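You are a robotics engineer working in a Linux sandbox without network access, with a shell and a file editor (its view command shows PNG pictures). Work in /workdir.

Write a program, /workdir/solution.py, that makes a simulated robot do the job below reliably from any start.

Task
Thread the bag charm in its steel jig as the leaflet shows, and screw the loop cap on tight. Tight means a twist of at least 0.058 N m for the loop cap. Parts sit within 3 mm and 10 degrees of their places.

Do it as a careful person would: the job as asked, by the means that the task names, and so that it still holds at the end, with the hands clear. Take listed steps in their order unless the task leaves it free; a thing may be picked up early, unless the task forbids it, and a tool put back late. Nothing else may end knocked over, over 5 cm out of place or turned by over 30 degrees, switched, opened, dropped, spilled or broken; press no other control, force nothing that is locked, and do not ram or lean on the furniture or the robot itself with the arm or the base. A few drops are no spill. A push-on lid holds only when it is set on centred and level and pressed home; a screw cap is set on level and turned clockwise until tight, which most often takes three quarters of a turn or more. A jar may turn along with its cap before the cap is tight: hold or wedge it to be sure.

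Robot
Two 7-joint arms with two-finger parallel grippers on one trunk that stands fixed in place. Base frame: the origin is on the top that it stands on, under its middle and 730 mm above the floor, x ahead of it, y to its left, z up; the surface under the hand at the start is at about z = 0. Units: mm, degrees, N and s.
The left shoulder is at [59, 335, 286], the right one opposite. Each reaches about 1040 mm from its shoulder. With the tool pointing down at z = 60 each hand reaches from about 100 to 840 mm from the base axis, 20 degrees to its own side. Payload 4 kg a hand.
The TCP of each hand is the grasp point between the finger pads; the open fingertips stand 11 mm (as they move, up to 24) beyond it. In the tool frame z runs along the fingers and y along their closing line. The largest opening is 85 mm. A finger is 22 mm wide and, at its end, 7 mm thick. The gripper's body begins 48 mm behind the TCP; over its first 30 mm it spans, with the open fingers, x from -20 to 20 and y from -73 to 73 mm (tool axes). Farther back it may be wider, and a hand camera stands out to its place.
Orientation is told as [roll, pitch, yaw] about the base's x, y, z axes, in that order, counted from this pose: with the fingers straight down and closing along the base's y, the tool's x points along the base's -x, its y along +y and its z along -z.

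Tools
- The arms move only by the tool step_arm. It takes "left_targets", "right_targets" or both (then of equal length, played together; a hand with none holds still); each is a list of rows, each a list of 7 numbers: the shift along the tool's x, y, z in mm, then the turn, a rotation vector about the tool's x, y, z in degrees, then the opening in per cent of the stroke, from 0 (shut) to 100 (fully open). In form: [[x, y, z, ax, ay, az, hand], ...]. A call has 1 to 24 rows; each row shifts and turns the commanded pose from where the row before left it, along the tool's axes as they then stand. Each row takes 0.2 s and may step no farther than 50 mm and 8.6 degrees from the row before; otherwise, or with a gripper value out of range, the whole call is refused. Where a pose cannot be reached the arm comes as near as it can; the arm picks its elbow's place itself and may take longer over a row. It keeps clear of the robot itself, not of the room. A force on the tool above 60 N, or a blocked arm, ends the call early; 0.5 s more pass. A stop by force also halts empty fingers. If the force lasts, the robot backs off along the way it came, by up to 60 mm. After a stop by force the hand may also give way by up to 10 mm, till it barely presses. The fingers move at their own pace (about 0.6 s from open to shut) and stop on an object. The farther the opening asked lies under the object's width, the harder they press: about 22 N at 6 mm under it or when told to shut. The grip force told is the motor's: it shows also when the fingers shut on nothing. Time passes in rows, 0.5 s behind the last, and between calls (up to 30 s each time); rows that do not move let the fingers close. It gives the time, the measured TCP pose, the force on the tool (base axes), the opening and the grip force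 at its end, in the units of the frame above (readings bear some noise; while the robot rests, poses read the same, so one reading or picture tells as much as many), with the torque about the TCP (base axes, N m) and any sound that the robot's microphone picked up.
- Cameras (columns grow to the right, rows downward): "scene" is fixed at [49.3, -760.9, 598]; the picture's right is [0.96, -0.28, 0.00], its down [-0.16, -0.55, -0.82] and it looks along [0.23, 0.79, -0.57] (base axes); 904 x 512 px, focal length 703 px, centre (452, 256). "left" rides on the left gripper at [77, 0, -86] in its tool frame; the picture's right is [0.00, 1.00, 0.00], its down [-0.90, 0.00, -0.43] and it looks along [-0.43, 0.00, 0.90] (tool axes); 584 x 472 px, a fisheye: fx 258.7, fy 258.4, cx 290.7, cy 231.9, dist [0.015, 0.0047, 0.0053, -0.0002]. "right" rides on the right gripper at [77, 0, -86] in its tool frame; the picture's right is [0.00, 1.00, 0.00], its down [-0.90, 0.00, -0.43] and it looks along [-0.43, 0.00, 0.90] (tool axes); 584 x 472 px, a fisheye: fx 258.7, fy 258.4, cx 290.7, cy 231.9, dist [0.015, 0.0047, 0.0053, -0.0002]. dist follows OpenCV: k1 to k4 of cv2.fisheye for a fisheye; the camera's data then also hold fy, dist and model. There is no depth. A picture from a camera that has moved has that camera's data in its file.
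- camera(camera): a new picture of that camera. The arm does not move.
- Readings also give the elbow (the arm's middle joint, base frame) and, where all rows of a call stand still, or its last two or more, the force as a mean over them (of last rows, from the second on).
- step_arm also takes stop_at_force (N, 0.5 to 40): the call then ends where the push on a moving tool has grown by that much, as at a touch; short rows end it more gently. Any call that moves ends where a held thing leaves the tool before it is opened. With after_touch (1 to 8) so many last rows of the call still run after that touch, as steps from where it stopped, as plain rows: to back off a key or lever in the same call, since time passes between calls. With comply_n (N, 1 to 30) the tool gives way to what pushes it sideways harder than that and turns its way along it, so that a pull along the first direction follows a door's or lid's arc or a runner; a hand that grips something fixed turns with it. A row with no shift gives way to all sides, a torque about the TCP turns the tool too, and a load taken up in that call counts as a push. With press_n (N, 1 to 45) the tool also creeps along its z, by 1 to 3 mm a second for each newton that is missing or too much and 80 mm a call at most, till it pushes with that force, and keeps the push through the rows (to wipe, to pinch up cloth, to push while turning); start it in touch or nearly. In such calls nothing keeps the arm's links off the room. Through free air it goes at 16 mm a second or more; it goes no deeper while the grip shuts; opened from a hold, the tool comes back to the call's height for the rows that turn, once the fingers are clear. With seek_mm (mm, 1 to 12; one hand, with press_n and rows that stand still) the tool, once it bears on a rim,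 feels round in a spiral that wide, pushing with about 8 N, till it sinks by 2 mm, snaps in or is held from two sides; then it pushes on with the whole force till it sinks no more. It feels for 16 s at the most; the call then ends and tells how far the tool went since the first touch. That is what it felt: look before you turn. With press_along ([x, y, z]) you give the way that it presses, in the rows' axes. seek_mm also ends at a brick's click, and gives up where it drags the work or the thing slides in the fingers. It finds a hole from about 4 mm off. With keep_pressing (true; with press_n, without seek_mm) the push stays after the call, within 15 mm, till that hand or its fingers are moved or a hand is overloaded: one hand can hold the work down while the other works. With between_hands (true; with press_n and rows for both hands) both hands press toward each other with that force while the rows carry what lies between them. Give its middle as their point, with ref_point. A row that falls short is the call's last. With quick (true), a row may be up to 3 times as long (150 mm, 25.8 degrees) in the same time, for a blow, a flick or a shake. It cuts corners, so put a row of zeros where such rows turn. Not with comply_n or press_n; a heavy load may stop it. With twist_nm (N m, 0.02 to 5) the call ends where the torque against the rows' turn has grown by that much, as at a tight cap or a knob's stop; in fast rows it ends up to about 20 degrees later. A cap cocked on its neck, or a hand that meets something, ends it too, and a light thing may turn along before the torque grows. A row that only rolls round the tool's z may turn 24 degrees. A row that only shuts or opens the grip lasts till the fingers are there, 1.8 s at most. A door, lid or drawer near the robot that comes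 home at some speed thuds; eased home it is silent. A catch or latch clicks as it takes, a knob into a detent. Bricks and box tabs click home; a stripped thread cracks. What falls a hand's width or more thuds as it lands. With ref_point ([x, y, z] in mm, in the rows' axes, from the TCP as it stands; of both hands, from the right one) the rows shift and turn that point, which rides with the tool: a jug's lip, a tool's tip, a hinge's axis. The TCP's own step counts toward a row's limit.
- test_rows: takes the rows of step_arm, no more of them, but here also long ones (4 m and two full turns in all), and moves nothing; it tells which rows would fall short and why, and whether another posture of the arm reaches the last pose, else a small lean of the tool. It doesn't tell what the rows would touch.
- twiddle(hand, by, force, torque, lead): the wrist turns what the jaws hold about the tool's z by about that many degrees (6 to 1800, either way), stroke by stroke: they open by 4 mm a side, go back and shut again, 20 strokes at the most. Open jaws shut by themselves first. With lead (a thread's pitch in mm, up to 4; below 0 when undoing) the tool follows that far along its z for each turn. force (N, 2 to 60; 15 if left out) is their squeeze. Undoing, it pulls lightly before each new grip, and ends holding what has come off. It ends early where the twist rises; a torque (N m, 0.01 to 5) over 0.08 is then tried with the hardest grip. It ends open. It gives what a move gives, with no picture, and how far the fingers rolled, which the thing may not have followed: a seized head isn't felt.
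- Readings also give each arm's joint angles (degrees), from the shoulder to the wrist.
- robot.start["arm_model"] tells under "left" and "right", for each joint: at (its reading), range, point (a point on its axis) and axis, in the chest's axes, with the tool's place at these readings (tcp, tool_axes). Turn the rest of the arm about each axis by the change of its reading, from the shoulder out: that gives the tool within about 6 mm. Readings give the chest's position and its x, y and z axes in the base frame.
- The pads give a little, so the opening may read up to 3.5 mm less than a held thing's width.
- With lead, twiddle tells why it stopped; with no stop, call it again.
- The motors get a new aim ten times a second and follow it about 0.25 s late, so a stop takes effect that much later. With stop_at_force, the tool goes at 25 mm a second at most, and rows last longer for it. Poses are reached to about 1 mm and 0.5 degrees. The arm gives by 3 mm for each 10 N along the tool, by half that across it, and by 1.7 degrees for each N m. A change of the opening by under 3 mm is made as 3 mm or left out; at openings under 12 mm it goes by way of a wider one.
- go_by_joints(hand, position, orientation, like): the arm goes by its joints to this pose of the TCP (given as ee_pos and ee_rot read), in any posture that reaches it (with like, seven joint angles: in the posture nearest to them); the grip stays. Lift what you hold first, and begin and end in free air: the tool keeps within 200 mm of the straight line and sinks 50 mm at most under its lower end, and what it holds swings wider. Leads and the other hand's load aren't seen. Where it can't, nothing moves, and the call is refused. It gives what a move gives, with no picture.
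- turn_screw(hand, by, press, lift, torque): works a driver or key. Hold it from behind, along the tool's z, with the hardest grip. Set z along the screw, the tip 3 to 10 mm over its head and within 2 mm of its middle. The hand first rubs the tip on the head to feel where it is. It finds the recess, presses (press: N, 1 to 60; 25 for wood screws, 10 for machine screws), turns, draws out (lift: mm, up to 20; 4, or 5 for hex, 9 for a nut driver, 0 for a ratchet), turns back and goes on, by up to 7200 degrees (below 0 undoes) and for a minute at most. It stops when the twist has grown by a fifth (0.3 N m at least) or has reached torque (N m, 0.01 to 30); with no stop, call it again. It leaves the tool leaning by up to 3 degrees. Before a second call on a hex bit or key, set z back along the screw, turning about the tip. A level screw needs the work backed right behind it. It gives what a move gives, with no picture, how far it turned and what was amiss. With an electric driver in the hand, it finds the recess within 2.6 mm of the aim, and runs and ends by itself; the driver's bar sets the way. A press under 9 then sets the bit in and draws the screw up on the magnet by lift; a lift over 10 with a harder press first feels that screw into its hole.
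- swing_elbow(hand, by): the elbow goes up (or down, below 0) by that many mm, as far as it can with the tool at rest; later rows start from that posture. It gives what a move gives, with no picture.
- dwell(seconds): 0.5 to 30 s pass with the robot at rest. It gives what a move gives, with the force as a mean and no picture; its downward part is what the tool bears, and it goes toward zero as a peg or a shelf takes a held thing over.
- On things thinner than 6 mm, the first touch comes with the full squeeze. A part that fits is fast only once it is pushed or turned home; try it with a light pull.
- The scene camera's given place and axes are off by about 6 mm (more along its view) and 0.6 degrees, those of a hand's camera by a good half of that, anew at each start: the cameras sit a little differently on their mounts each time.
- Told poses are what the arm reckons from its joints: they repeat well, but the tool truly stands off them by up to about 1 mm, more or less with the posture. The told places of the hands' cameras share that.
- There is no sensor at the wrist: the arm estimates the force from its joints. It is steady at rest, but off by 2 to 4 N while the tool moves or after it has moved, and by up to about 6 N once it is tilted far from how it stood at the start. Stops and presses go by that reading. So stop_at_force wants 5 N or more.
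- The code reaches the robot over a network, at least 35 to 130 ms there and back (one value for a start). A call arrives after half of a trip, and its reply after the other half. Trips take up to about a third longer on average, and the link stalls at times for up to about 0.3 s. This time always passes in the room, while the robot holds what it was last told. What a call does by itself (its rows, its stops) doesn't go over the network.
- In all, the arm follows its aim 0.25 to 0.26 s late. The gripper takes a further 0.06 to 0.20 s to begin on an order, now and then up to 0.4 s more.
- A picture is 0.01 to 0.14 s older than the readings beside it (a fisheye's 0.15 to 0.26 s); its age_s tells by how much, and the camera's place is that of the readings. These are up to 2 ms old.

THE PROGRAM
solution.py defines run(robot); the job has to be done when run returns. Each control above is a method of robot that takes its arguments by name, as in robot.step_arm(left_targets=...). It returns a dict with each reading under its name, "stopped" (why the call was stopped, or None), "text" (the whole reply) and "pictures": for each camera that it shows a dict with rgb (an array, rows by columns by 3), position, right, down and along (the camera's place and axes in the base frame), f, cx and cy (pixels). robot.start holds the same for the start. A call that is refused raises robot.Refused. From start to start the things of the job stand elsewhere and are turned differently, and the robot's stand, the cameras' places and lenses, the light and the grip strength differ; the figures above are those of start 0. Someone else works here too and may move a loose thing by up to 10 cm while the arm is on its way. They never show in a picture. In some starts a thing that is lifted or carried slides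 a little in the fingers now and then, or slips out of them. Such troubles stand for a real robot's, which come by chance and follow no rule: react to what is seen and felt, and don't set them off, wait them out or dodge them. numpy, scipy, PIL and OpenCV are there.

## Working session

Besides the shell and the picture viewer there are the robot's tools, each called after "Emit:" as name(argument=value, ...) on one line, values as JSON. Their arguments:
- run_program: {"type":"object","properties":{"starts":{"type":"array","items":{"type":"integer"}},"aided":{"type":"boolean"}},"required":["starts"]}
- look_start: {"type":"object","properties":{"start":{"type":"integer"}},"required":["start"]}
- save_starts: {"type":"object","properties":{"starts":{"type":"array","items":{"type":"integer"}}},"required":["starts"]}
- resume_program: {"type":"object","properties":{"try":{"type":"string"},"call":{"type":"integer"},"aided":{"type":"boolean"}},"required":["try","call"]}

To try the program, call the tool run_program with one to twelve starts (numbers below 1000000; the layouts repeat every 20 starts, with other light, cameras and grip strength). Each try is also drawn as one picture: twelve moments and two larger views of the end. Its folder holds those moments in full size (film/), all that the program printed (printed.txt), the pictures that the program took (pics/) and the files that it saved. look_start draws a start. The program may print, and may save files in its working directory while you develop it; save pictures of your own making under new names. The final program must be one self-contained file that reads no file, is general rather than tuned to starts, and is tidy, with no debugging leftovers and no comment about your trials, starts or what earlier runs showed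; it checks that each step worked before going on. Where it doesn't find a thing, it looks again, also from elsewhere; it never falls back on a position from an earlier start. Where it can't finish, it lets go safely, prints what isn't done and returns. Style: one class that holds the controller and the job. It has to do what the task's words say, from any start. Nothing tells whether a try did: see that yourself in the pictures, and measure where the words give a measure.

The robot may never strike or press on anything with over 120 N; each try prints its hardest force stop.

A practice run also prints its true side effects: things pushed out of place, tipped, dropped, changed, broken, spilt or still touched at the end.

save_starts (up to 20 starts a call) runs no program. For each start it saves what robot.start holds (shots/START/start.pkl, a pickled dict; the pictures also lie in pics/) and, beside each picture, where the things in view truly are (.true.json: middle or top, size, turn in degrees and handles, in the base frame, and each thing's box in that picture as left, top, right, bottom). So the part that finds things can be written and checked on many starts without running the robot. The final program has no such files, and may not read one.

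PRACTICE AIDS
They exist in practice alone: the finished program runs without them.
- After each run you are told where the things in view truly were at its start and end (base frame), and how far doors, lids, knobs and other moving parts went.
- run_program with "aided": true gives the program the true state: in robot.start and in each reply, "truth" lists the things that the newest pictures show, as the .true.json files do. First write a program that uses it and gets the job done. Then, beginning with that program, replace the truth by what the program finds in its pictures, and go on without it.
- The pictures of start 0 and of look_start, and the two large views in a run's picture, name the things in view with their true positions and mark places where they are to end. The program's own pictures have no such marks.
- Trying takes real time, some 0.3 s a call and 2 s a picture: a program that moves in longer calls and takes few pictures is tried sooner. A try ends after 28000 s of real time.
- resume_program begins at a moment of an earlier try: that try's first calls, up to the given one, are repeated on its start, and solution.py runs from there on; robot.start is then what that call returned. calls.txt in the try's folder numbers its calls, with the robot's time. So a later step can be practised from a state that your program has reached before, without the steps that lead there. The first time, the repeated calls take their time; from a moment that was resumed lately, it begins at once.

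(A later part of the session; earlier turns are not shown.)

```bash
cd /workdir && ls && ls src runs && cat src/00_head.py src/10_motion.py
```

```text
base.py
cam.py
fake.py
mk_exp.sh
pics
runs
sh.py
shots
solution.py
src
start0
t_plan.py
tr.py
v
runs:
002_start1
003_start0
004_start0
005_start0
006_start0
007_start1
007_start10
007_start13
007_start15
007_start16
007_start2
007_start3
007_start4
007_start6
007_start9
008_start1
009_start1
010_start1

src:
00_head.py
10_motion.py
30_plan.py
aided.py
am.py
hold.py
"""Threads the bag charm in its jig and screws the loop cap on. Units: mm, degrees, N."""
from types import SimpleNamespace as Record

import cv2
import numpy as np
from scipy import ndimage
from scipy.sparse.csgraph import dijkstra
from scipy.spatial.transform import Rotation

HANDS = ("right", "left")
SIDE = {"left": 1.0, "right": -1.0}
X, Y, Z = np.eye(3)
DOWN = np.diag([-1.0, 1.0, -1.0])

# The gripper, in its tool frame.
STROKE, PAD_END, PAD_HALF, PALM = 85.0, 24.0, 11.0, -48.0
LENS = np.array([77.0, 0.0, -86.0])

# The work board and what is fitted to it, in the board's frame.
BOARD = np.array([110.0, 190.0, 9.0])
JIG_AT, HOLDER_AT = np.array([-20.0, 0.0, 0.0]), np.array([72.0, 125.0, 0.0])
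PINS = [(x, y) for x in (-62.0, 0.0) for y in (-155.0, -95.0, 95.0, 155.0)] + [(72.0, -125.0)]
PLATE_TOP, JIG_TOP, SLOT_FLOOR = 19.0, 37.0, 21.0
BAR_LENGTH, COLLAR_TOP = 127.0, 36.0

# The parts in the leaflet's order, from the collar up.
PARTS = {
    "wooden bead": Record(shape="ball", width=18.0, height=16.0, letter=None),
    "aluminium cube": Record(shape="cube", width=14.0, height=14.0, letter="Y"),
    "copper cube": Record(shape="cube", width=14.0, height=14.0, letter="O"),
    "brass cube": Record(shape="cube", width=14.0, height=14.0, letter="J"),
    "pink bead": Record(shape="disc", width=20.0, height=10.0, letter=None),
    "teal bead": Record(shape="ball", width=17.0, height=15.0, letter=None),
    "loop cap": Record(shape="cap", width=14.0, height=14.0, letter=None),
}


class Failed(Exception):
    """A step that could not be done."""


def unit(v):
    v = np.asarray(v, float)
    return v / (np.linalg.norm(v, axis=-1, keepdims=True) + 1e-12)


def turn(axis, angle):
    """Rotation matrices about an axis, for one angle or many."""
    return Rotation.from_rotvec(np.multiply.outer(angle, axis), degrees=True).as_matrix()


def frame(z, near_x):
    """Axes (as columns) with the given z, and x as near as can be to near_x."""
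    z = unit(z)
    y = unit(np.cross(z, near_x))
    return np.stack([np.cross(y, z), y, np.broadcast_to(z, y.shape)], -1)


class CharmJob:
    # ------------------------------------------------------------------ arm model

    def read_arms(self):
        """Takes the shoulders, link lengths and joint ranges from the robot's own model."""
        self.arm = {}
        for hand in HANDS:
            model = self.robot.start["arm_model"][hand]
            point = np.array(model["point"] + [model["tcp"]]) + self.state["chest position"]
            shoulder = np.array([*point[0, :2], point[1, 2]])
            lengths = np.linalg.norm(np.diff([shoulder, *point[3::2]], axis=0), axis=1)
            self.arm[hand] = Record(shoulder=shoulder, lengths=lengths, range=np.array(model["range"]))

    def postures(self, hand, pos, axes):
        """Elbow-up joint angles for many tool poses, and how far each is from a limit or a singularity."""
        arm, side = self.arm[hand], SIDE[hand]
        upper, fore, tool = arm.lengths
        pos, axes = np.reshape(pos, (-1, 3)), np.reshape(axes, (-1, 3, 3))
        reach = pos - tool * axes[:, :, 2] - arm.shoulder
        span, out = np.linalg.norm(reach, axis=1), np.hypot(reach[:, 0], reach[:, 1])
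        swing = np.degrees(np.arctan2(reach[:, 1], reach[:, 0]))
        elbow = np.arccos(np.clip((span ** 2 - upper ** 2 - fore ** 2) / (2 * upper * fore), -1, 1))
        lean = np.arctan2(out, reach[:, 2]) - np.arctan2(fore * np.sin(elbow), upper + fore * np.cos(elbow))
        lean, elbow = np.degrees(lean), np.degrees(elbow)
        rest = np.swapaxes(turn(Z, swing) @ turn(Y, lean + elbow), 1, 2) @ axes * [-1, -1, 1]
        flip = np.where(rest[:, 0, 2] < -0.8 * np.hypot(rest[:, 0, 2], rest[:, 1, 2]), -1, 1)
        wrist = np.degrees([np.arctan2(flip * rest[:, 1, 2], flip * rest[:, 0, 2]),
                            flip * np.arccos(np.clip(rest[:, 2, 2], -1, 1)),
                            np.arctan2(flip * rest[:, 2, 1], -flip * rest[:, 2, 0])])
        joints = np.stack([-side * swing, lean, 0 * lean, elbow, side * wrist[0], wrist[1], side * wrist[2]], 1)
        room = np.minimum(joints - arm.range[:, 0], arm.range[:, 1] - joints)
        ease = np.min([room[:, 1:6].min(1), room[:, 6] / 2, abs(wrist[1]) - 6, elbow - 20, 135 - abs(swing),
                       (out - 90) / 3], axis=0)
        return joints, ease

    def chain(self, hand, joints):
        """Elbow, wrist, tool place and tool axes for many postures."""
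        arm, side = self.arm[hand], SIDE[hand]
        q = (np.reshape(joints, (-1, 7)) * [-side, 1, side, 1, side, 1, side]).T
        upper = turn(Z, q[0]) @ turn(Y, q[1]) @ turn(Z, q[2])
        fore = upper @ turn(Y, q[3]) @ turn(Z, q[4])
        axes = fore @ turn(Y, q[5]) @ turn(Z, q[6]) * [-1, -1, 1]
        elbow = arm.shoulder + arm.lengths[0] * upper[:, :, 2]
        wrist = elbow + arm.lengths[1] * fore[:, :, 2]
        return elbow, wrist, wrist + arm.lengths[2] * axes[:, :, 2], axes

    @staticmethod
    def finger_end(gap):
        """How far the fingertips stand beyond the TCP at an opening."""
        return PAD_END - 57.0 + np.sqrt(57.0 ** 2 - (gap / 2 - 6.2) ** 2)

    def finger_balls(self, gap):
        """The two fingers as balls (x, y, z, radius) in the tool frame."""
        end, half = self.finger_end(gap), gap / 2
        balls = [(x, half + y, end - z, 0) for x in (-11, -5.5, 0, 5.5, 11) for y in (0, 7) for z in (0, 7, 14)]
        balls += [(x, half + 8, end - z, 8) for x in (-4, 4) for z in (18, 30)]
        return np.concatenate([balls, np.multiply(balls, [1, -1, 1, 1])])

    @staticmethod
    def hand_balls(gap):
        """The knuckles, body, cameras and wrist as balls in the tool frame."""
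        half = gap / 2
        paired = [(0, half + 18, -26, 20), (0, half + 22, -45, 20), (0, 45, -62, 24), (0, 18, -72, 24),
                  (68, 24, -158, 27)]
        middle = [(0, 0, z, 41) for z in range(-105, -290, -25)]
        middle += [(85, 0, -103, 26), (55, 0, -125, 15), (-45, 0, -110, 28)]
        return np.concatenate([paired, np.multiply(paired, [1, -1, 1, 1]), middle])

    @staticmethod
    def carried(balls, pos, axes):
        """Tool-frame balls in the base frame, for many tool poses."""
        centres = np.reshape(pos, (-1, 1, 3)) + balls[:, :3] @ np.swapaxes(np.reshape(axes, (-1, 3, 3)), 1, 2)
        return np.concatenate([centres, np.broadcast_to(balls[:, 3:], (*centres.shape[:2], 1))], 2)

    def arm_balls(self, hand, joints, tool_balls):
        """The arm's links and the given tool balls in the base frame, for many postures."""
        elbow, wrist, pos, axes = self.chain(hand, joints)
        shoulder = self.arm[hand].shoulder
        links = [(shoulder + t * (elbow - shoulder), r) for t, r in ((0.5, 55), (0.75, 62), (1, 76))]
        links += [(elbow + t * (wrist - elbow), r) for t, r in ((0.25, 62), (0.5, 50), (0.75, 48), (1, 60))]
        links = np.stack([np.column_stack([c, np.full(len(c), r)]) for c, r in links], 1)
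        return np.concatenate([links, self.carried(tool_balls, pos, axes)], 1)

    # ------------------------------------------------------------------ keeping clear

    def obstacles(self, ignore):
        """Boxes (origin, axes, low corner, high corner) that the arms keep off."""
        boxes = [(np.zeros(3), np.eye(3), low, high) for low, high in (
            ((-2000, -2000, -500), (2000, 2000, 0)), ((-125, -24, 0), (52, 24, 118)),
            ((-125, -24, 82), (74, 24, 118)), ((-38, -38, 0), (38, 38, 75)), ((-24, -52, 0), (24, 52, 50)))]
        boxes.append((110 * Z, turn(Y, -13.0), (-24, -20, 0), (18, 20, 900)))
        boxes.append((110 * Z, turn(Y, -13.0), (-90, -90, 740), (90, 90, 950)))
        if self.board:
            local = [(-BOARD, BOARD), ((-2000, 515, 0), (2000, 900, 2000)), ((-2000, -1200, 0), (2000, -640, 2000)),
                     ((385, -2000, 0), (900, 2000, 2000)), (HOLDER_AT - (10, 19, 0), HOLDER_AT + (10, 19, 23))]
            local += [((x - 2.5, y - 2.5, 0), (x + 2.5, y + 2.5, 17)) for x, y in PINS]
            boxes += [(self.board.pos, self.board.axes, low, high) for low, high in local]
        if self.leaflet:
            boxes.append((self.leaflet.pos, self.leaflet.axes, (0, -270, 0), (150, 270, 305)))
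        if self.jig:
            boxes += [(self.jig.pos, self.jig.axes, (-x, -y, 0), (x, y, z))
                      for x, y, z in ((30, 40, PLATE_TOP), (10, 20, JIG_TOP))]
        if self.bar and "charm bar" not in ignore:
            filled = COLLAR_TOP + sum(PARTS[name].height for name in self.threaded) + 12 * ("loop cap" in self.threaded)
            boxes += [(self.bar.pos, self.bar.axes, (-r, -r, 0), (r, r, z)) for r, z in ((9, filled), (3, BAR_LENGTH))]
        for name, thing in self.things.items():
            if name not in ignore:
                boxes.append((thing.pos, thing.axes, (-9, -9, -8), (9, 9, 20 if name == "loop cap" else 8)))
        return boxes

    def clearance(self, hand, balls, ignore=()):
        """For many sets of balls, the least distance of each set to every obstacle."""
        centres, radii = balls[..., :3], balls[..., 3]
        gaps = []
        for origin, axes, low, high in self.obstacles(ignore):
            local = (centres - origin) @ axes
            out = np.maximum(low - local, local - high)
            gaps.append((np.linalg.norm(np.maximum(out, 0), axis=2) + np.minimum(out.max(2), 0) - radii).min(1))
        for arm in self.arm.values():
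            offset = centres - arm.shoulder
            column = np.hypot(np.hypot(offset[..., 0], offset[..., 1]), np.maximum(offset[..., 2], 0)) - 50
            gaps.append((np.minimum(column, np.linalg.norm(offset, axis=2) - 76) - radii).min(1))
        other = self.other(hand)
        apart = np.full(len(balls), np.inf)
        bulk = np.array([(0, 0, -25, 75), (25, 0, -125, 90), (0, 0, -230, 55)])
        for ball in self.arm_balls(other, self.joints(other), bulk)[0]:
            apart = np.minimum(apart, (np.linalg.norm(centres - ball[:3], axis=2) - ball[3] - radii).min(1))
        return np.stack(gaps + [apart - 15], 1)

    def rate_poses(self, hand, pos, axes, gap, ignore=(), fingers=True):
        """A cost for each tool pose: infinite out of reach or too near something, zero when easy."""
        joints, ease = self.postures(hand, pos, axes)
        cost = np.full(len(joints), np.inf)
        good = ease > 3
        if good.any():
            tool = np.concatenate([self.hand_balls(gap)] + [self.finger_balls(gap)[::3]] * fingers)
            room = self.clearance(hand, self.arm_balls(hand, joints[good], tool), ignore).min(1)
            squeeze = np.maximum(1 - ease[good] / 18, 0) ** 2 + np.maximum(1 - room / 30, 0) ** 2
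            cost[good] = np.where(room > 4, 3 * squeeze, np.inf)
        return cost

    def way_is_clear(self, hand, start, end):
        """Whether the straight way between two postures keeps the arm and its load off everything."""
        way = np.linspace(start, end, int(abs(end - start).max() / 2) + 8)
        gap = self.opening[hand]
        tool = np.concatenate([self.hand_balls(gap), self.finger_balls(gap)[::3], self.load[hand]])
        room = self.clearance(hand, self.arm_balls(hand, way, tool))
        ends = np.minimum(room[0], room[-1])
        return bool((room >= np.minimum(np.minimum(0.6 * ends, ends - 1), 20)).all())

    # ------------------------------------------------------------------ moving

    @staticmethod
    def other(hand):
        return HANDS[1 - HANDS.index(hand)]

    def joints(self, hand):
        return np.array(self.state[hand + "_joint angles"])

    def pose(self, hand):
        """The measured place and axes of a tool."""
        axes = Rotation.from_euler("xyz", self.state[hand + "_ee_rot"], degrees=True).as_matrix() @ DOWN
        return np.array(self.state[hand + "_ee_pos"]), axes

    def gap(self, hand):
        return self.state[hand + "_finger_gap"]

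    @staticmethod
    def rest_pose(hand):
        return np.array([390.0, 325.0 * SIDE[hand], 510.0]), turn(Y, -10.0) @ turn(Z, 180.0) @ DOWN

    def hop(self, hand, pos, axes, joints, splits=3):
        """One move by the joints; a move that the robot refuses is made in halves."""
        angles = Rotation.from_matrix(axes @ DOWN).as_euler("xyz", degrees=True)
        try:
            self.state = self.robot.go_by_joints(hand=hand, position=pos.tolist(), orientation=angles.tolist(),
                                                 like=joints.tolist())
        except self.robot.Refused as refusal:
            if not splits:
                raise Failed(f"the {hand} arm cannot get there ({refusal})") from None
            middle = (self.joints(hand) + joints) / 2
            _, _, via_pos, via_axes = self.chain(hand, middle)
            self.hop(hand, via_pos[0], via_axes[0], middle, splits - 1)
            self.hop(hand, pos, axes, joints, splits - 1)
            return
        self.aim[hand] = self.pose(hand) if self.state["stopped"] else (pos, axes)
        if self.state["stopped"]:
            raise Failed(f"the {hand} arm was stopped on its way ({self.state['stopped']})")

    def waypoints(self, hand, here, goal):
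        """Poses that a way may pass: over both of its ends, and a grid over the work."""
        stops = []
        for pos, axes in (here, goal):
            level = frame(-Z, axes[:, 0])
            stops.append((pos - 50 * axes[:, 2], axes))
            for height in (90, 150, 210, 270, 340):
                if height > pos[2]:
                    stops.append((np.array([*pos[:2], height]), axes))
                stops.append((np.array([*(pos - 150 * axes[:, 2])[:2], height]), level))
            for x, y, z in ((300, 0, 230), (400, 100, 300), (250, 100, 320), (330, 250, 340), (300, -100, 230),
                            (180, -60, 210), (200, -170, 130), (330, -180, 200)):
                stops.append((np.array([x, y * SIDE[hand], z], float), level))
        return stops

    def travel(self, hand, pos, axes):
        """Takes the tool to a pose in free air by the shortest clear chain of joint moves."""
        stops = [self.aim[hand], (pos, axes)] + self.waypoints(hand, self.aim[hand], (pos, axes))
        joints, ease = self.postures(hand, [p for p, _ in stops], [a for _, a in stops])
        joints[0], ease[0] = self.joints(hand), 1
        length = 25 + np.linalg.norm((joints[:, None] - joints) * (1, 1, 1, 1, 0.5, 0.7, 0.3), axis=2)
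        length *= np.outer(ease > 0, ease > 0)
        clear = set()
        while True:
            after = dijkstra(length, indices=1, return_predecessors=True)[1]
            if after[0] < 0:
                raise Failed(f"no clear way for the {hand} arm")
            route = [0]
            while route[-1] != 1:
                route.append(after[route[-1]])
            for leg in zip(route, route[1:]):
                if leg not in clear and not self.way_is_clear(hand, *joints[list(leg)]):
                    length[leg] = length[leg[::-1]] = 0
                    break
                clear.add(leg)
            else:
                break
        for stop in route[1:]:
            self.hop(hand, *stops[stop], joints[stop])

    def park(self, hand):
        pos, axes = self.rest_pose(hand)
        if np.linalg.norm(self.pose(hand)[0] - pos) > 5:
            self.travel(hand, pos, axes)

    def play(self, hand, rows, **options):
        opening = 100 * self.opening[hand] / STROKE
        self.state = self.robot.step_arm(**{hand + "_targets": [[*map(float, row), opening] for row in rows]},
                                         **options)

    def slide(self, hand, pos, axes=None, step=10.0, **options):
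        """Moves the tool in a straight line. Tells whether it went all the way."""
        start, start_axes = self.aim[hand]
        axes = start_axes if axes is None else axes
        shift = pos - start
        spin = Rotation.from_matrix(start_axes.T @ axes).as_rotvec(degrees=True)
        count = int(np.clip(np.ceil(max(np.linalg.norm(shift) / step, np.linalg.norm(spin) / 5)), 1, 24))
        self.play(hand, [[*shift @ start_axes @ turn(spin, i / count) / count, *spin / count]
                         for i in range(count)], **options)
        reached = self.pose(hand)
        if self.state["stopped"]:
            pos = start + unit(shift) * ((reached[0] - start) @ unit(shift))
        on_line = np.linalg.norm(reached[0] - pos) < 3 and abs(reached[1] - axes).max() < 0.03
        self.aim[hand] = (pos, axes) if on_line else reached
        return on_line and not self.state["stopped"]

    def shift(self, hand, by, **options):
        return self.slide(hand, self.aim[hand][0] + by, **options)

    def set_grip(self, hand, gap):
        self.opening[hand] = float(gap)
        self.play(hand, [np.zeros(6)])

    def viewpoint(self, target, toward, distance, hands=HANDS, gap=STROKE):
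        """The hand and tool pose that best show a target from about the given direction."""
        aside = frame(toward, (0.6, 0.8, 0.01))
        options = []
        for off, around in [(0, 0)] + [(off, around) for off in (12, 26) for around in range(0, 360, 60)]:
            sight = -aside @ turn(Z, around) @ turn(Y, off) @ Z
            rolled = frame(sight, (0.6, 0.8, 0.01)) @ turn(Z, np.arange(0, 360, 30.0))
            for slant in (-8.0, 8.0, 24.0):
                for farther in (1.0, 1.35):
                    for axes in rolled @ turn(Y, slant):
                        pos = target - sight * distance * farther - axes @ LENS
                        options.append((pos, axes, off / 12 + 5 * (farther - 1) + 3 * (1 + axes[2, 2])))
        pos, axes, cost = map(np.array, zip(*options))
        best = []
        for hand in hands:
            effort = abs(self.postures(hand, pos, axes)[0] - self.joints(hand)).max(1) / 150
            total = cost + effort + self.rate_poses(hand, pos, axes, gap)
            best.append((total.min(), hand, pos[total.argmin()], axes[total.argmin()]))
        total, *choice = min(best, key=lambda option: option[0])
        if not np.isfinite(total):
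            raise Failed("no place to look from")
        return choice
```

```bash
cd /workdir && cat src/30_plan.py src/aided.py src/hold.py mk_exp.sh
```

```text
    # ------------------------------------------------------------------ planning grasps

    def floor(self, pos):
        """The height of what a part at this place lies on."""
        on_board = (abs((pos - self.board.pos) @ self.board.axes)[..., :2] < BOARD[:2]).all(-1)
        on_plate = (abs((pos - self.jig.pos) @ self.jig.axes)[..., :2] < (30, 40)).all(-1)
        return np.where(on_plate, PLATE_TOP, np.where(on_board, BOARD[2], 0.0))

    def grasps(self, name):
        """The ways to take a part across its hole with the fingers clear of all else."""
        part, thing = PARTS[name], self.things[name]
        axis = thing.axes[:, 2]
        if part.shape == "cube":
            lines = [sign * thing.axes[:, i] for i in (0, 1) for sign in (1, -1) if abs(thing.axes[2, i]) < 0.6]
        elif abs(axis[2]) > 0.97:
            lines = (thing.axes @ turn(Z, np.arange(0, 360, 15.0)))[:, :, 0]
        else:
            lines = turn(axis, np.array([0, 180, 20, -20, 160, 200.0])) @ unit(np.cross(axis, Z))
        rise = min(thing.pos[2] - self.floor(thing.pos), 9.0) - 1.8
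        found = []
        for line in lines:
            plumb = unit(line * line[2] - Z)
            for pitch in (0.0, 7.0, -7.0, 15.0, -15.0, 30.0, -30.0, 45.0, -45.0, 60.0, -60.0):
                axes = frame(plumb, np.cross(line, plumb)) @ turn(Y, pitch)
                sin, cos = np.sin(np.radians(abs(pitch))), np.cos(np.radians(pitch))
                inward = 6 * max(1 - abs(pitch) / 45, 0)
                for less in (0.0, 1.5, 3.0):
                    depth = (max(rise, 3.2) - less - inward * sin) / (sin + cos)
                    across = (PAD_HALF - depth - inward) * -np.sign(axes[2, 0]) if pitch else 0.0
                    seat = np.array([across, 0.0, PAD_END - depth])
                    if depth < (2.5 if part.shape == "ball" else 1.0):
                        continue
                    for spare in (16.0, 8.0):
                        cost = (pitch / 35) ** 2 + less / 1.5 + (16 - spare) / 8 + 6 * abs(line[2])
                        found.append(Record(pos=thing.pos - axes @ seat, axes=axes, seat=seat, cost=cost,
                                            gap=part.width + spare))
        balls = {gap: np.concatenate([self.finger_balls(g) for g in (gap + 3, part.width)])
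                 for gap in {grasp.gap for grasp in found}}
        swept = np.concatenate([self.carried(balls[grasp.gap], grasp.pos, grasp.axes) for grasp in found])
        room = self.clearance(HANDS[0], swept, [name])[:, :-1].min(1)
        return [grasp for grasp, free in zip(found, room) if free > 1.2]

    def upright_axes(self, name, held_axes):
        """The tool axes that hold a part as it is to sit on the bar; held_axes are the part's in the tool."""
        part = PARTS[name]
        goals = self.jig.axes @ turn(Z, np.arange(0, 360, 90.0 if part.shape == "cube" else 15.0))
        if part.shape in ("ball", "disc") or part.letter == "O":
            goals = np.concatenate([goals, goals @ DOWN])
        axes = goals @ held_axes.T
        return axes[axes[:, 2, 2] < -0.2]

    def best_delivery(self, hand, name, held_axes, seat):
        """The cost and tool axes of the best way to bring a held part down the bar."""
        part, axes = PARTS[name], self.upright_axes(name, held_axes)
        if not len(axes):
            return np.inf, None
        tip = self.bar.pos + BAR_LENGTH * Z
        cost = (np.degrees(np.arccos(np.clip(-axes[:, 2, 2], -1, 1))) / 35) ** 2
        for centre in (tip + 35 * Z, self.seat_on_bar(name)):
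            cost += self.rate_poses(hand, centre - axes @ seat, axes, part.width + 16, ["charm bar"]) / 2
        return cost.min(), axes[cost.argmin()]

    def seat_on_bar(self, name):
        """Where a part's middle belongs."""
        below = sum(PARTS[other].height for other in self.threaded if other != name)
        return self.bar.pos + Z * (COLLAR_TOP + below + PARTS[name].height / 2)

    def plan_pick(self, name, hands=HANDS):
        """Grasps with their hand, the best first, rated for both taking the part and threading it."""
        thing, plans = self.things[name], []
        grasps = self.grasps(name)
        if not grasps:
            return plans
        pos, axes = np.array([g.pos for g in grasps]), np.array([g.axes for g in grasps])
        gap = PARTS[name].width + 16
        for hand in hands:
            reach = np.max([self.rate_poses(hand, place, axes, gap, [name], fingers=False)
                            for place in (pos, pos - 40 * axes[:, :, 2], pos + 30 * Z)], axis=0)
            deliveries = {}
            for grasp, cost in zip(grasps, reach):
                if np.isfinite(cost):
                    held_axes = grasp.axes.T @ thing.axes
                    key = tuple(np.round(held_axes[:, 2] * 12))
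                    if key not in deliveries:
                        deliveries[key] = self.best_delivery(hand, name, held_axes, grasp.seat)[0]
                    plans.append(Record(**{**vars(grasp), "cost": grasp.cost + cost}, hand=hand,
                                        delivery=deliveries[key]))
        return sorted(plans, key=lambda plan: plan.cost + min(plan.delivery, 100))

    def __init__(self, robot):
        self.robot, self.state = robot, robot.start
        self.read_arms()
        self.aim = {h: self.pose(h) for h in HANDS}
        self.opening = {h: (0.0 if self.state[h+'_grasp_force']>8 else min(self.gap(h),STROKE)) for h in HANDS}
        self.load = {h: np.zeros((0, 4)) for h in HANDS}
        self.board = self.jig = self.bar = self.leaflet = None
        self.things = {}
        self.threaded = []
        self.T = {}; self.n = 0
        self.upd(self.state)

    def upd(self, r):
        for t in r.get('truth') or []: self.T[t['name']] = t

    def pic(self, hand, tag):
        import pickle
        r = self.robot.camera(camera=hand); self.upd(r)
        d = dict(r['pictures'][hand]); d['truth'] = r.get('truth'); d['cam'] = hand; d['tag']=tag
        d['last'] = {k: v for k, v in self.state.items() if k not in('pictures','truth')}
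        pickle.dump(d, open(f'p{self.n:03d}_{tag}.pkl', 'wb')); self.n += 1

    def rep(self, hand, tag, name=None):
        self.upd(self.state)
        p, R = self.pose(hand); s = self.state
        ex = {k: v for k, v in s.items() if not k.startswith(('left_', 'right_', 'chest', 'stopped','left joints','right joints')) and k not in ('text', 'pictures', 'truth', 'time_s', 'stops so far')}
        t = self.T.get(name)
        print(tag, hand[0], p, 'err', p - self.aim[hand][0], 'F', s[hand + '_ft_force'], s[hand + '_ft_torque'][2], 'g', self.gap(hand), np.round(self.joints(hand)).astype(int), (s['stopped'] or '')[:110], s['time_s'], ex or '',
              ('| %s %s %s inhand %s' % (t['centre'], t['yaw'], t['tilt'], (np.array(t['centre']) - p) @ R)) if t else '')

    def true_thing(self, name):
        t = self.T[name]; c = np.array(t['centre'])
        axes = turn(Z, t['yaw']) @ turn(X, float(t['tilt']))
        if name == 'loop cap': c = c - 6 * axes[:, 2]
        return Record(pos=c, axes=axes)

    def setup(self):
        T = self.T
        self.board = Record(pos=np.array(T['black work board']['centre']) * [1, 1, 0], axes=np.eye(3))
        self.jig = Record(pos=self.board.pos + JIG_AT, axes=np.eye(3))
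        self.bar = Record(pos=self.board.pos + HOLDER_AT + 9 * Z, axes=np.eye(3))
        A = turn(Z, T['leaflet']['yaw'] + 90)
        self.leaflet = Record(pos=np.array(T['leaflet']['centre']) * [1, 1, 0] - A[:, 0] * 98, axes=A @ turn(Y, 26.0))

    def job(self, names, pictures=True):
        np.set_printoptions(precision=1, suppress=True, linewidth=250)
        for h in HANDS: self.park(h)
        for h in HANDS: self.pic(h, 'park')
        self.pic('scene', 'scene')
        self.setup()
        for h in HANDS[::-1]:
            for k,(x, y, tw, g) in enumerate(((40, 190, (0,0.2,1), 85), (-130, 170, (0.4,-0.2,1), 60), (-110, 0, (0.3,0.3,1), 85), (20, 0, (-0.3,0.3,1), 30))):
                q = self.board.pos + (x, y * SIDE[h], 0)
                _, p, A = self.viewpoint(q, unit(np.array(tw)*(1,SIDE[h],1)), 310, [h])
                self.travel(h, p, A); self.set_grip(h,g); self.pic(h, 'survey')
            self.set_grip(h,85)
            self.park(h)
        for n in list(PARTS) + ['white bead', 'purple bead']:
            if n in self.T: self.things[n] = self.true_thing(n)
            else: print('not seen', n)
        # bar
        best = []
        top = self.bar.pos + Z * (BAR_LENGTH - 6)
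        goal = self.jig.pos + Z * (SLOT_FLOOR + BAR_LENGTH - 6)
        for h in HANDS:
            for yaw in (90., -90.):
                A = turn(Z, yaw) @ DOWN
                best.append((self.rate_poses(h, [top, top + 50 * Z, goal, goal + 40 * Z], [A] * 4, 30, ['charm bar']).sum(), h, A))
        c, h, A = min(best, key=lambda b: b[0])
        self.travel(h, self.jig.pos + 85 * Z - 20*A[:,0], A); self.pic(h, 'jig')
        self.travel(h, goal + 25 * Z, A); self.pic(h, 'jig')
        self.travel(h, top + 50 * Z, A); self.set_grip(h, 30); self.pic(h, 'bar')
        self.slide(h, top); self.pic(h, 'bar'); self.set_grip(h, 0); self.rep(h, 'grip', 'charm bar')
        self.shift(h, 50 * Z, step=6); self.rep(h, 'lift', 'charm bar')
        self.bar = None
        self.slide(h, goal + 38 * Z, step=20); self.rep(h, 'carry', 'charm bar')
        self.slide(h, goal + 22 * Z, step=6); self.pic(h, 'barheld'); self.rep(h, 'over', 'charm bar')
        o=self.other(h)
        try:
            _, p, B = self.viewpoint(self.jig.pos + 60 * Z, unit((-0.6, 0.6*SIDE[o], 0.5)), 230, [o])
            self.travel(o, p, B); self.pic(o, 'barside'); self.park(o)
        except Failed as e: print('FAILED', e)
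        self.slide(h, goal - 4 * Z, step=2, stop_at_force=6); self.rep(h, 'down', 'charm bar')
        self.set_grip(h, 30); self.shift(h, 55 * Z); self.rep(h, 'off', 'charm bar')
        self.bar = Record(pos=self.jig.pos + SLOT_FLOOR * Z, axes=np.eye(3))
        self.pic(h, 'rod')
        tip = self.bar.pos + BAR_LENGTH * Z
        for name in names:
          try:
            part = PARTS[name]; key = name.split()[0]
            self.set_grip(h,85)
            for hh in HANDS: self.park(hh)
            thing = self.things[name]
            plans = self.plan_pick(name)
            h = plans[0].hand if plans else HANDS[int(thing.pos[1]<0)]
            for tw in ((0.15, 0.6, 1), (0.15, -0.6, 1), (-0.6 if thing.pos[0]>250 else 0.7, 0, 1)):
                _, p, A = self.viewpoint(thing.pos, unit(tw), 150, [h])
                self.travel(h, p, A); self.pic(h, 'look_' + key)
            old=thing.pos
            thing = self.things[name] = self.true_thing(name)
            if np.linalg.norm(old-thing.pos)>2: print('MOVED',name,old,thing.pos)
            plans = self.plan_pick(name)
            if not plans or not np.isfinite(plans[0].delivery): print('NO PLAN', name, len(plans), len(self.grasps(name)),thing.pos-self.board.pos,thing.axes[:,2]); continue
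            g = plans[0]
            if g.hand != h: self.park(h)
            h = g.hand
            print('==', name, h, 'cost %.1f %.1f' % (g.cost, g.delivery), 'seat', g.seat, 'z', g.axes[:, 2], 'x', g.axes[:, 0], self.T[name]['tilt'])
            self.set_grip(h, g.gap)
            self.travel(h, g.pos - 30 * g.axes[:, 2], g.axes); self.pic(h, 'hover_' + key); self.rep(h, 'hover', name)
            d=self.true_thing(name).pos-thing.pos
            if np.linalg.norm(d)>2: print('MOVED late',name,d); continue
            if self.T[name]['tilt'] and name!='loop cap' : continue
            self.slide(h, g.pos, step=5, stop_at_force=8); self.rep(h, 'at', name)
            self.set_grip(h, 0); self.rep(h, 'grip', name); self.pic(h, 'grip_' + key)
            del self.things[name]
            self.shift(h, 30 * Z); self.rep(h, 'lift', name)
            held = g.axes.T @ thing.axes
            c, A = self.best_delivery(h, name, held, g.seat)
            self.load[h] = np.array([[*g.seat, 12]])
            over = tip + (part.height / 2 + 14) * Z - A @ g.seat
            self.travel(h, over + 12 * Z, A); self.rep(h, 'carry', name); self.pic(h, 'high_' + key)
            self.slide(h, over, step=4); self.pic(h, 'over_' + key); self.rep(h, 'over', name)
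            o=self.other(h)
            try:
                _, p, B = self.viewpoint(tip + 10 * Z, unit((-0.3, 0.9*SIDE[o], 0.3)), 230, [o])
                self.travel(o, p, B); self.pic(o, 'side_'+key); self.park(o)
            except Failed as e: print('FAILED', e)
            self.load[h] = np.zeros((0, 4))
            if name == 'loop cap':
                self.shift(h, -30 * Z, step=2, stop_at_force=6); self.rep(h, 'on', name); self.pic(h,'on_'+key)
                self.set_grip(h, 30); self.rep(h, 'open', name)
                self.shift(h, -50 * A[:, 2]); self.rep(h, 'off', name); self.pic(h, 'done_' + key)
                self.threaded.append(name)
                continue
            ok = self.shift(h, -(14 + part.height + 6) * Z, step=2, stop_at_force=6); self.rep(h, 'on', name); self.pic(h,'on_'+key)
            if ok:
                low = max(self.seat_on_bar(name)[2] + 1, tip[2] - (g.seat[2] - PALM - 3))
                self.slide(h, np.array([*tip[:2], low]) - A @ g.seat, step=4, stop_at_force=8); self.rep(h, 'low', name)
            self.set_grip(h, part.width + 14); self.rep(h, 'open', name)
            self.slide(h, over + 12 * Z); self.pic(h, 'done_' + key); self.rep(h, 'off', name); self.threaded.append(name)
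          except Failed as e:
            print('FAILED', name, e); self.rep(h,'fail',name); self.load[h] = np.zeros((0, 4))


def run(robot):
    import contextlib
    with open('log.txt','w',buffering=1) as f, contextlib.redirect_stdout(f):
        CharmJob(robot).job(list(PARTS))
def hold(j,robot,o):
    j.pic('scene','s'); j.setup(); j.bar=Record(pos=j.jig.pos+SLOT_FLOOR*Z,axes=np.eye(3)); j.threaded=list(PARTS)
    best=[]
    spot=j.jig.pos+(12,30*SIDE[o],PLATE_TOP)
    for az in range(20,120,10):
        for tilt in (40,50,60):
            for roll in (0,90,180,270):
                A=turn(Z,az*SIDE[o])@turn(Y,float(tilt))@turn(Z,float(roll))@DOWN
                p=spot+10*Z-24*A[:,2]
                best.append((j.rate_poses(o,[p+10*Z],[A],0,fingers=False)[0],az,tilt,roll,p,A))
    c,az,tilt,roll,p,A=min(best,key=lambda b:b[0]); print('hold',c,az,tilt,roll)
    j.set_grip(o,3); j.travel(o,p+10*Z,A)
    j.shift(o,-20*Z,step=2,stop_at_force=8); j.rep(o,'touch')
    j.play(o,[np.zeros(6)]*5,press_n=15,press_along=(-Z@A).tolist(),keep_pressing=True); j.rep(o,'press')
def show(j,h):
    j.upd(j.state); T=j.T; j.rep(h,'tw'); print('    cap',T['loop cap']['yaw'],T['loop cap']['foot_top_z'],'bar',T['charm bar']['yaw'],'jig',T['beading jig']['yaw'],'cube',T['brass cube']['yaw'],j.state[h+'_grasp_force'])
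cat src/00_head.py src/10_motion.py src/30_plan.py src/aided.py src/am.py > solution.py
cat >> solution.py <<'F'
def run(robot):
    import contextlib
    np.set_printoptions(precision=1, suppress=True, linewidth=250)
    with open('log.txt','w',buffering=1) as f, contextlib.redirect_stdout(f):
        robot.start=dict(robot.dwell(seconds=0.5)); robot.start['arm_model']=AM
        exp(CharmJob(robot),robot)
F
cat >> solution.py
```

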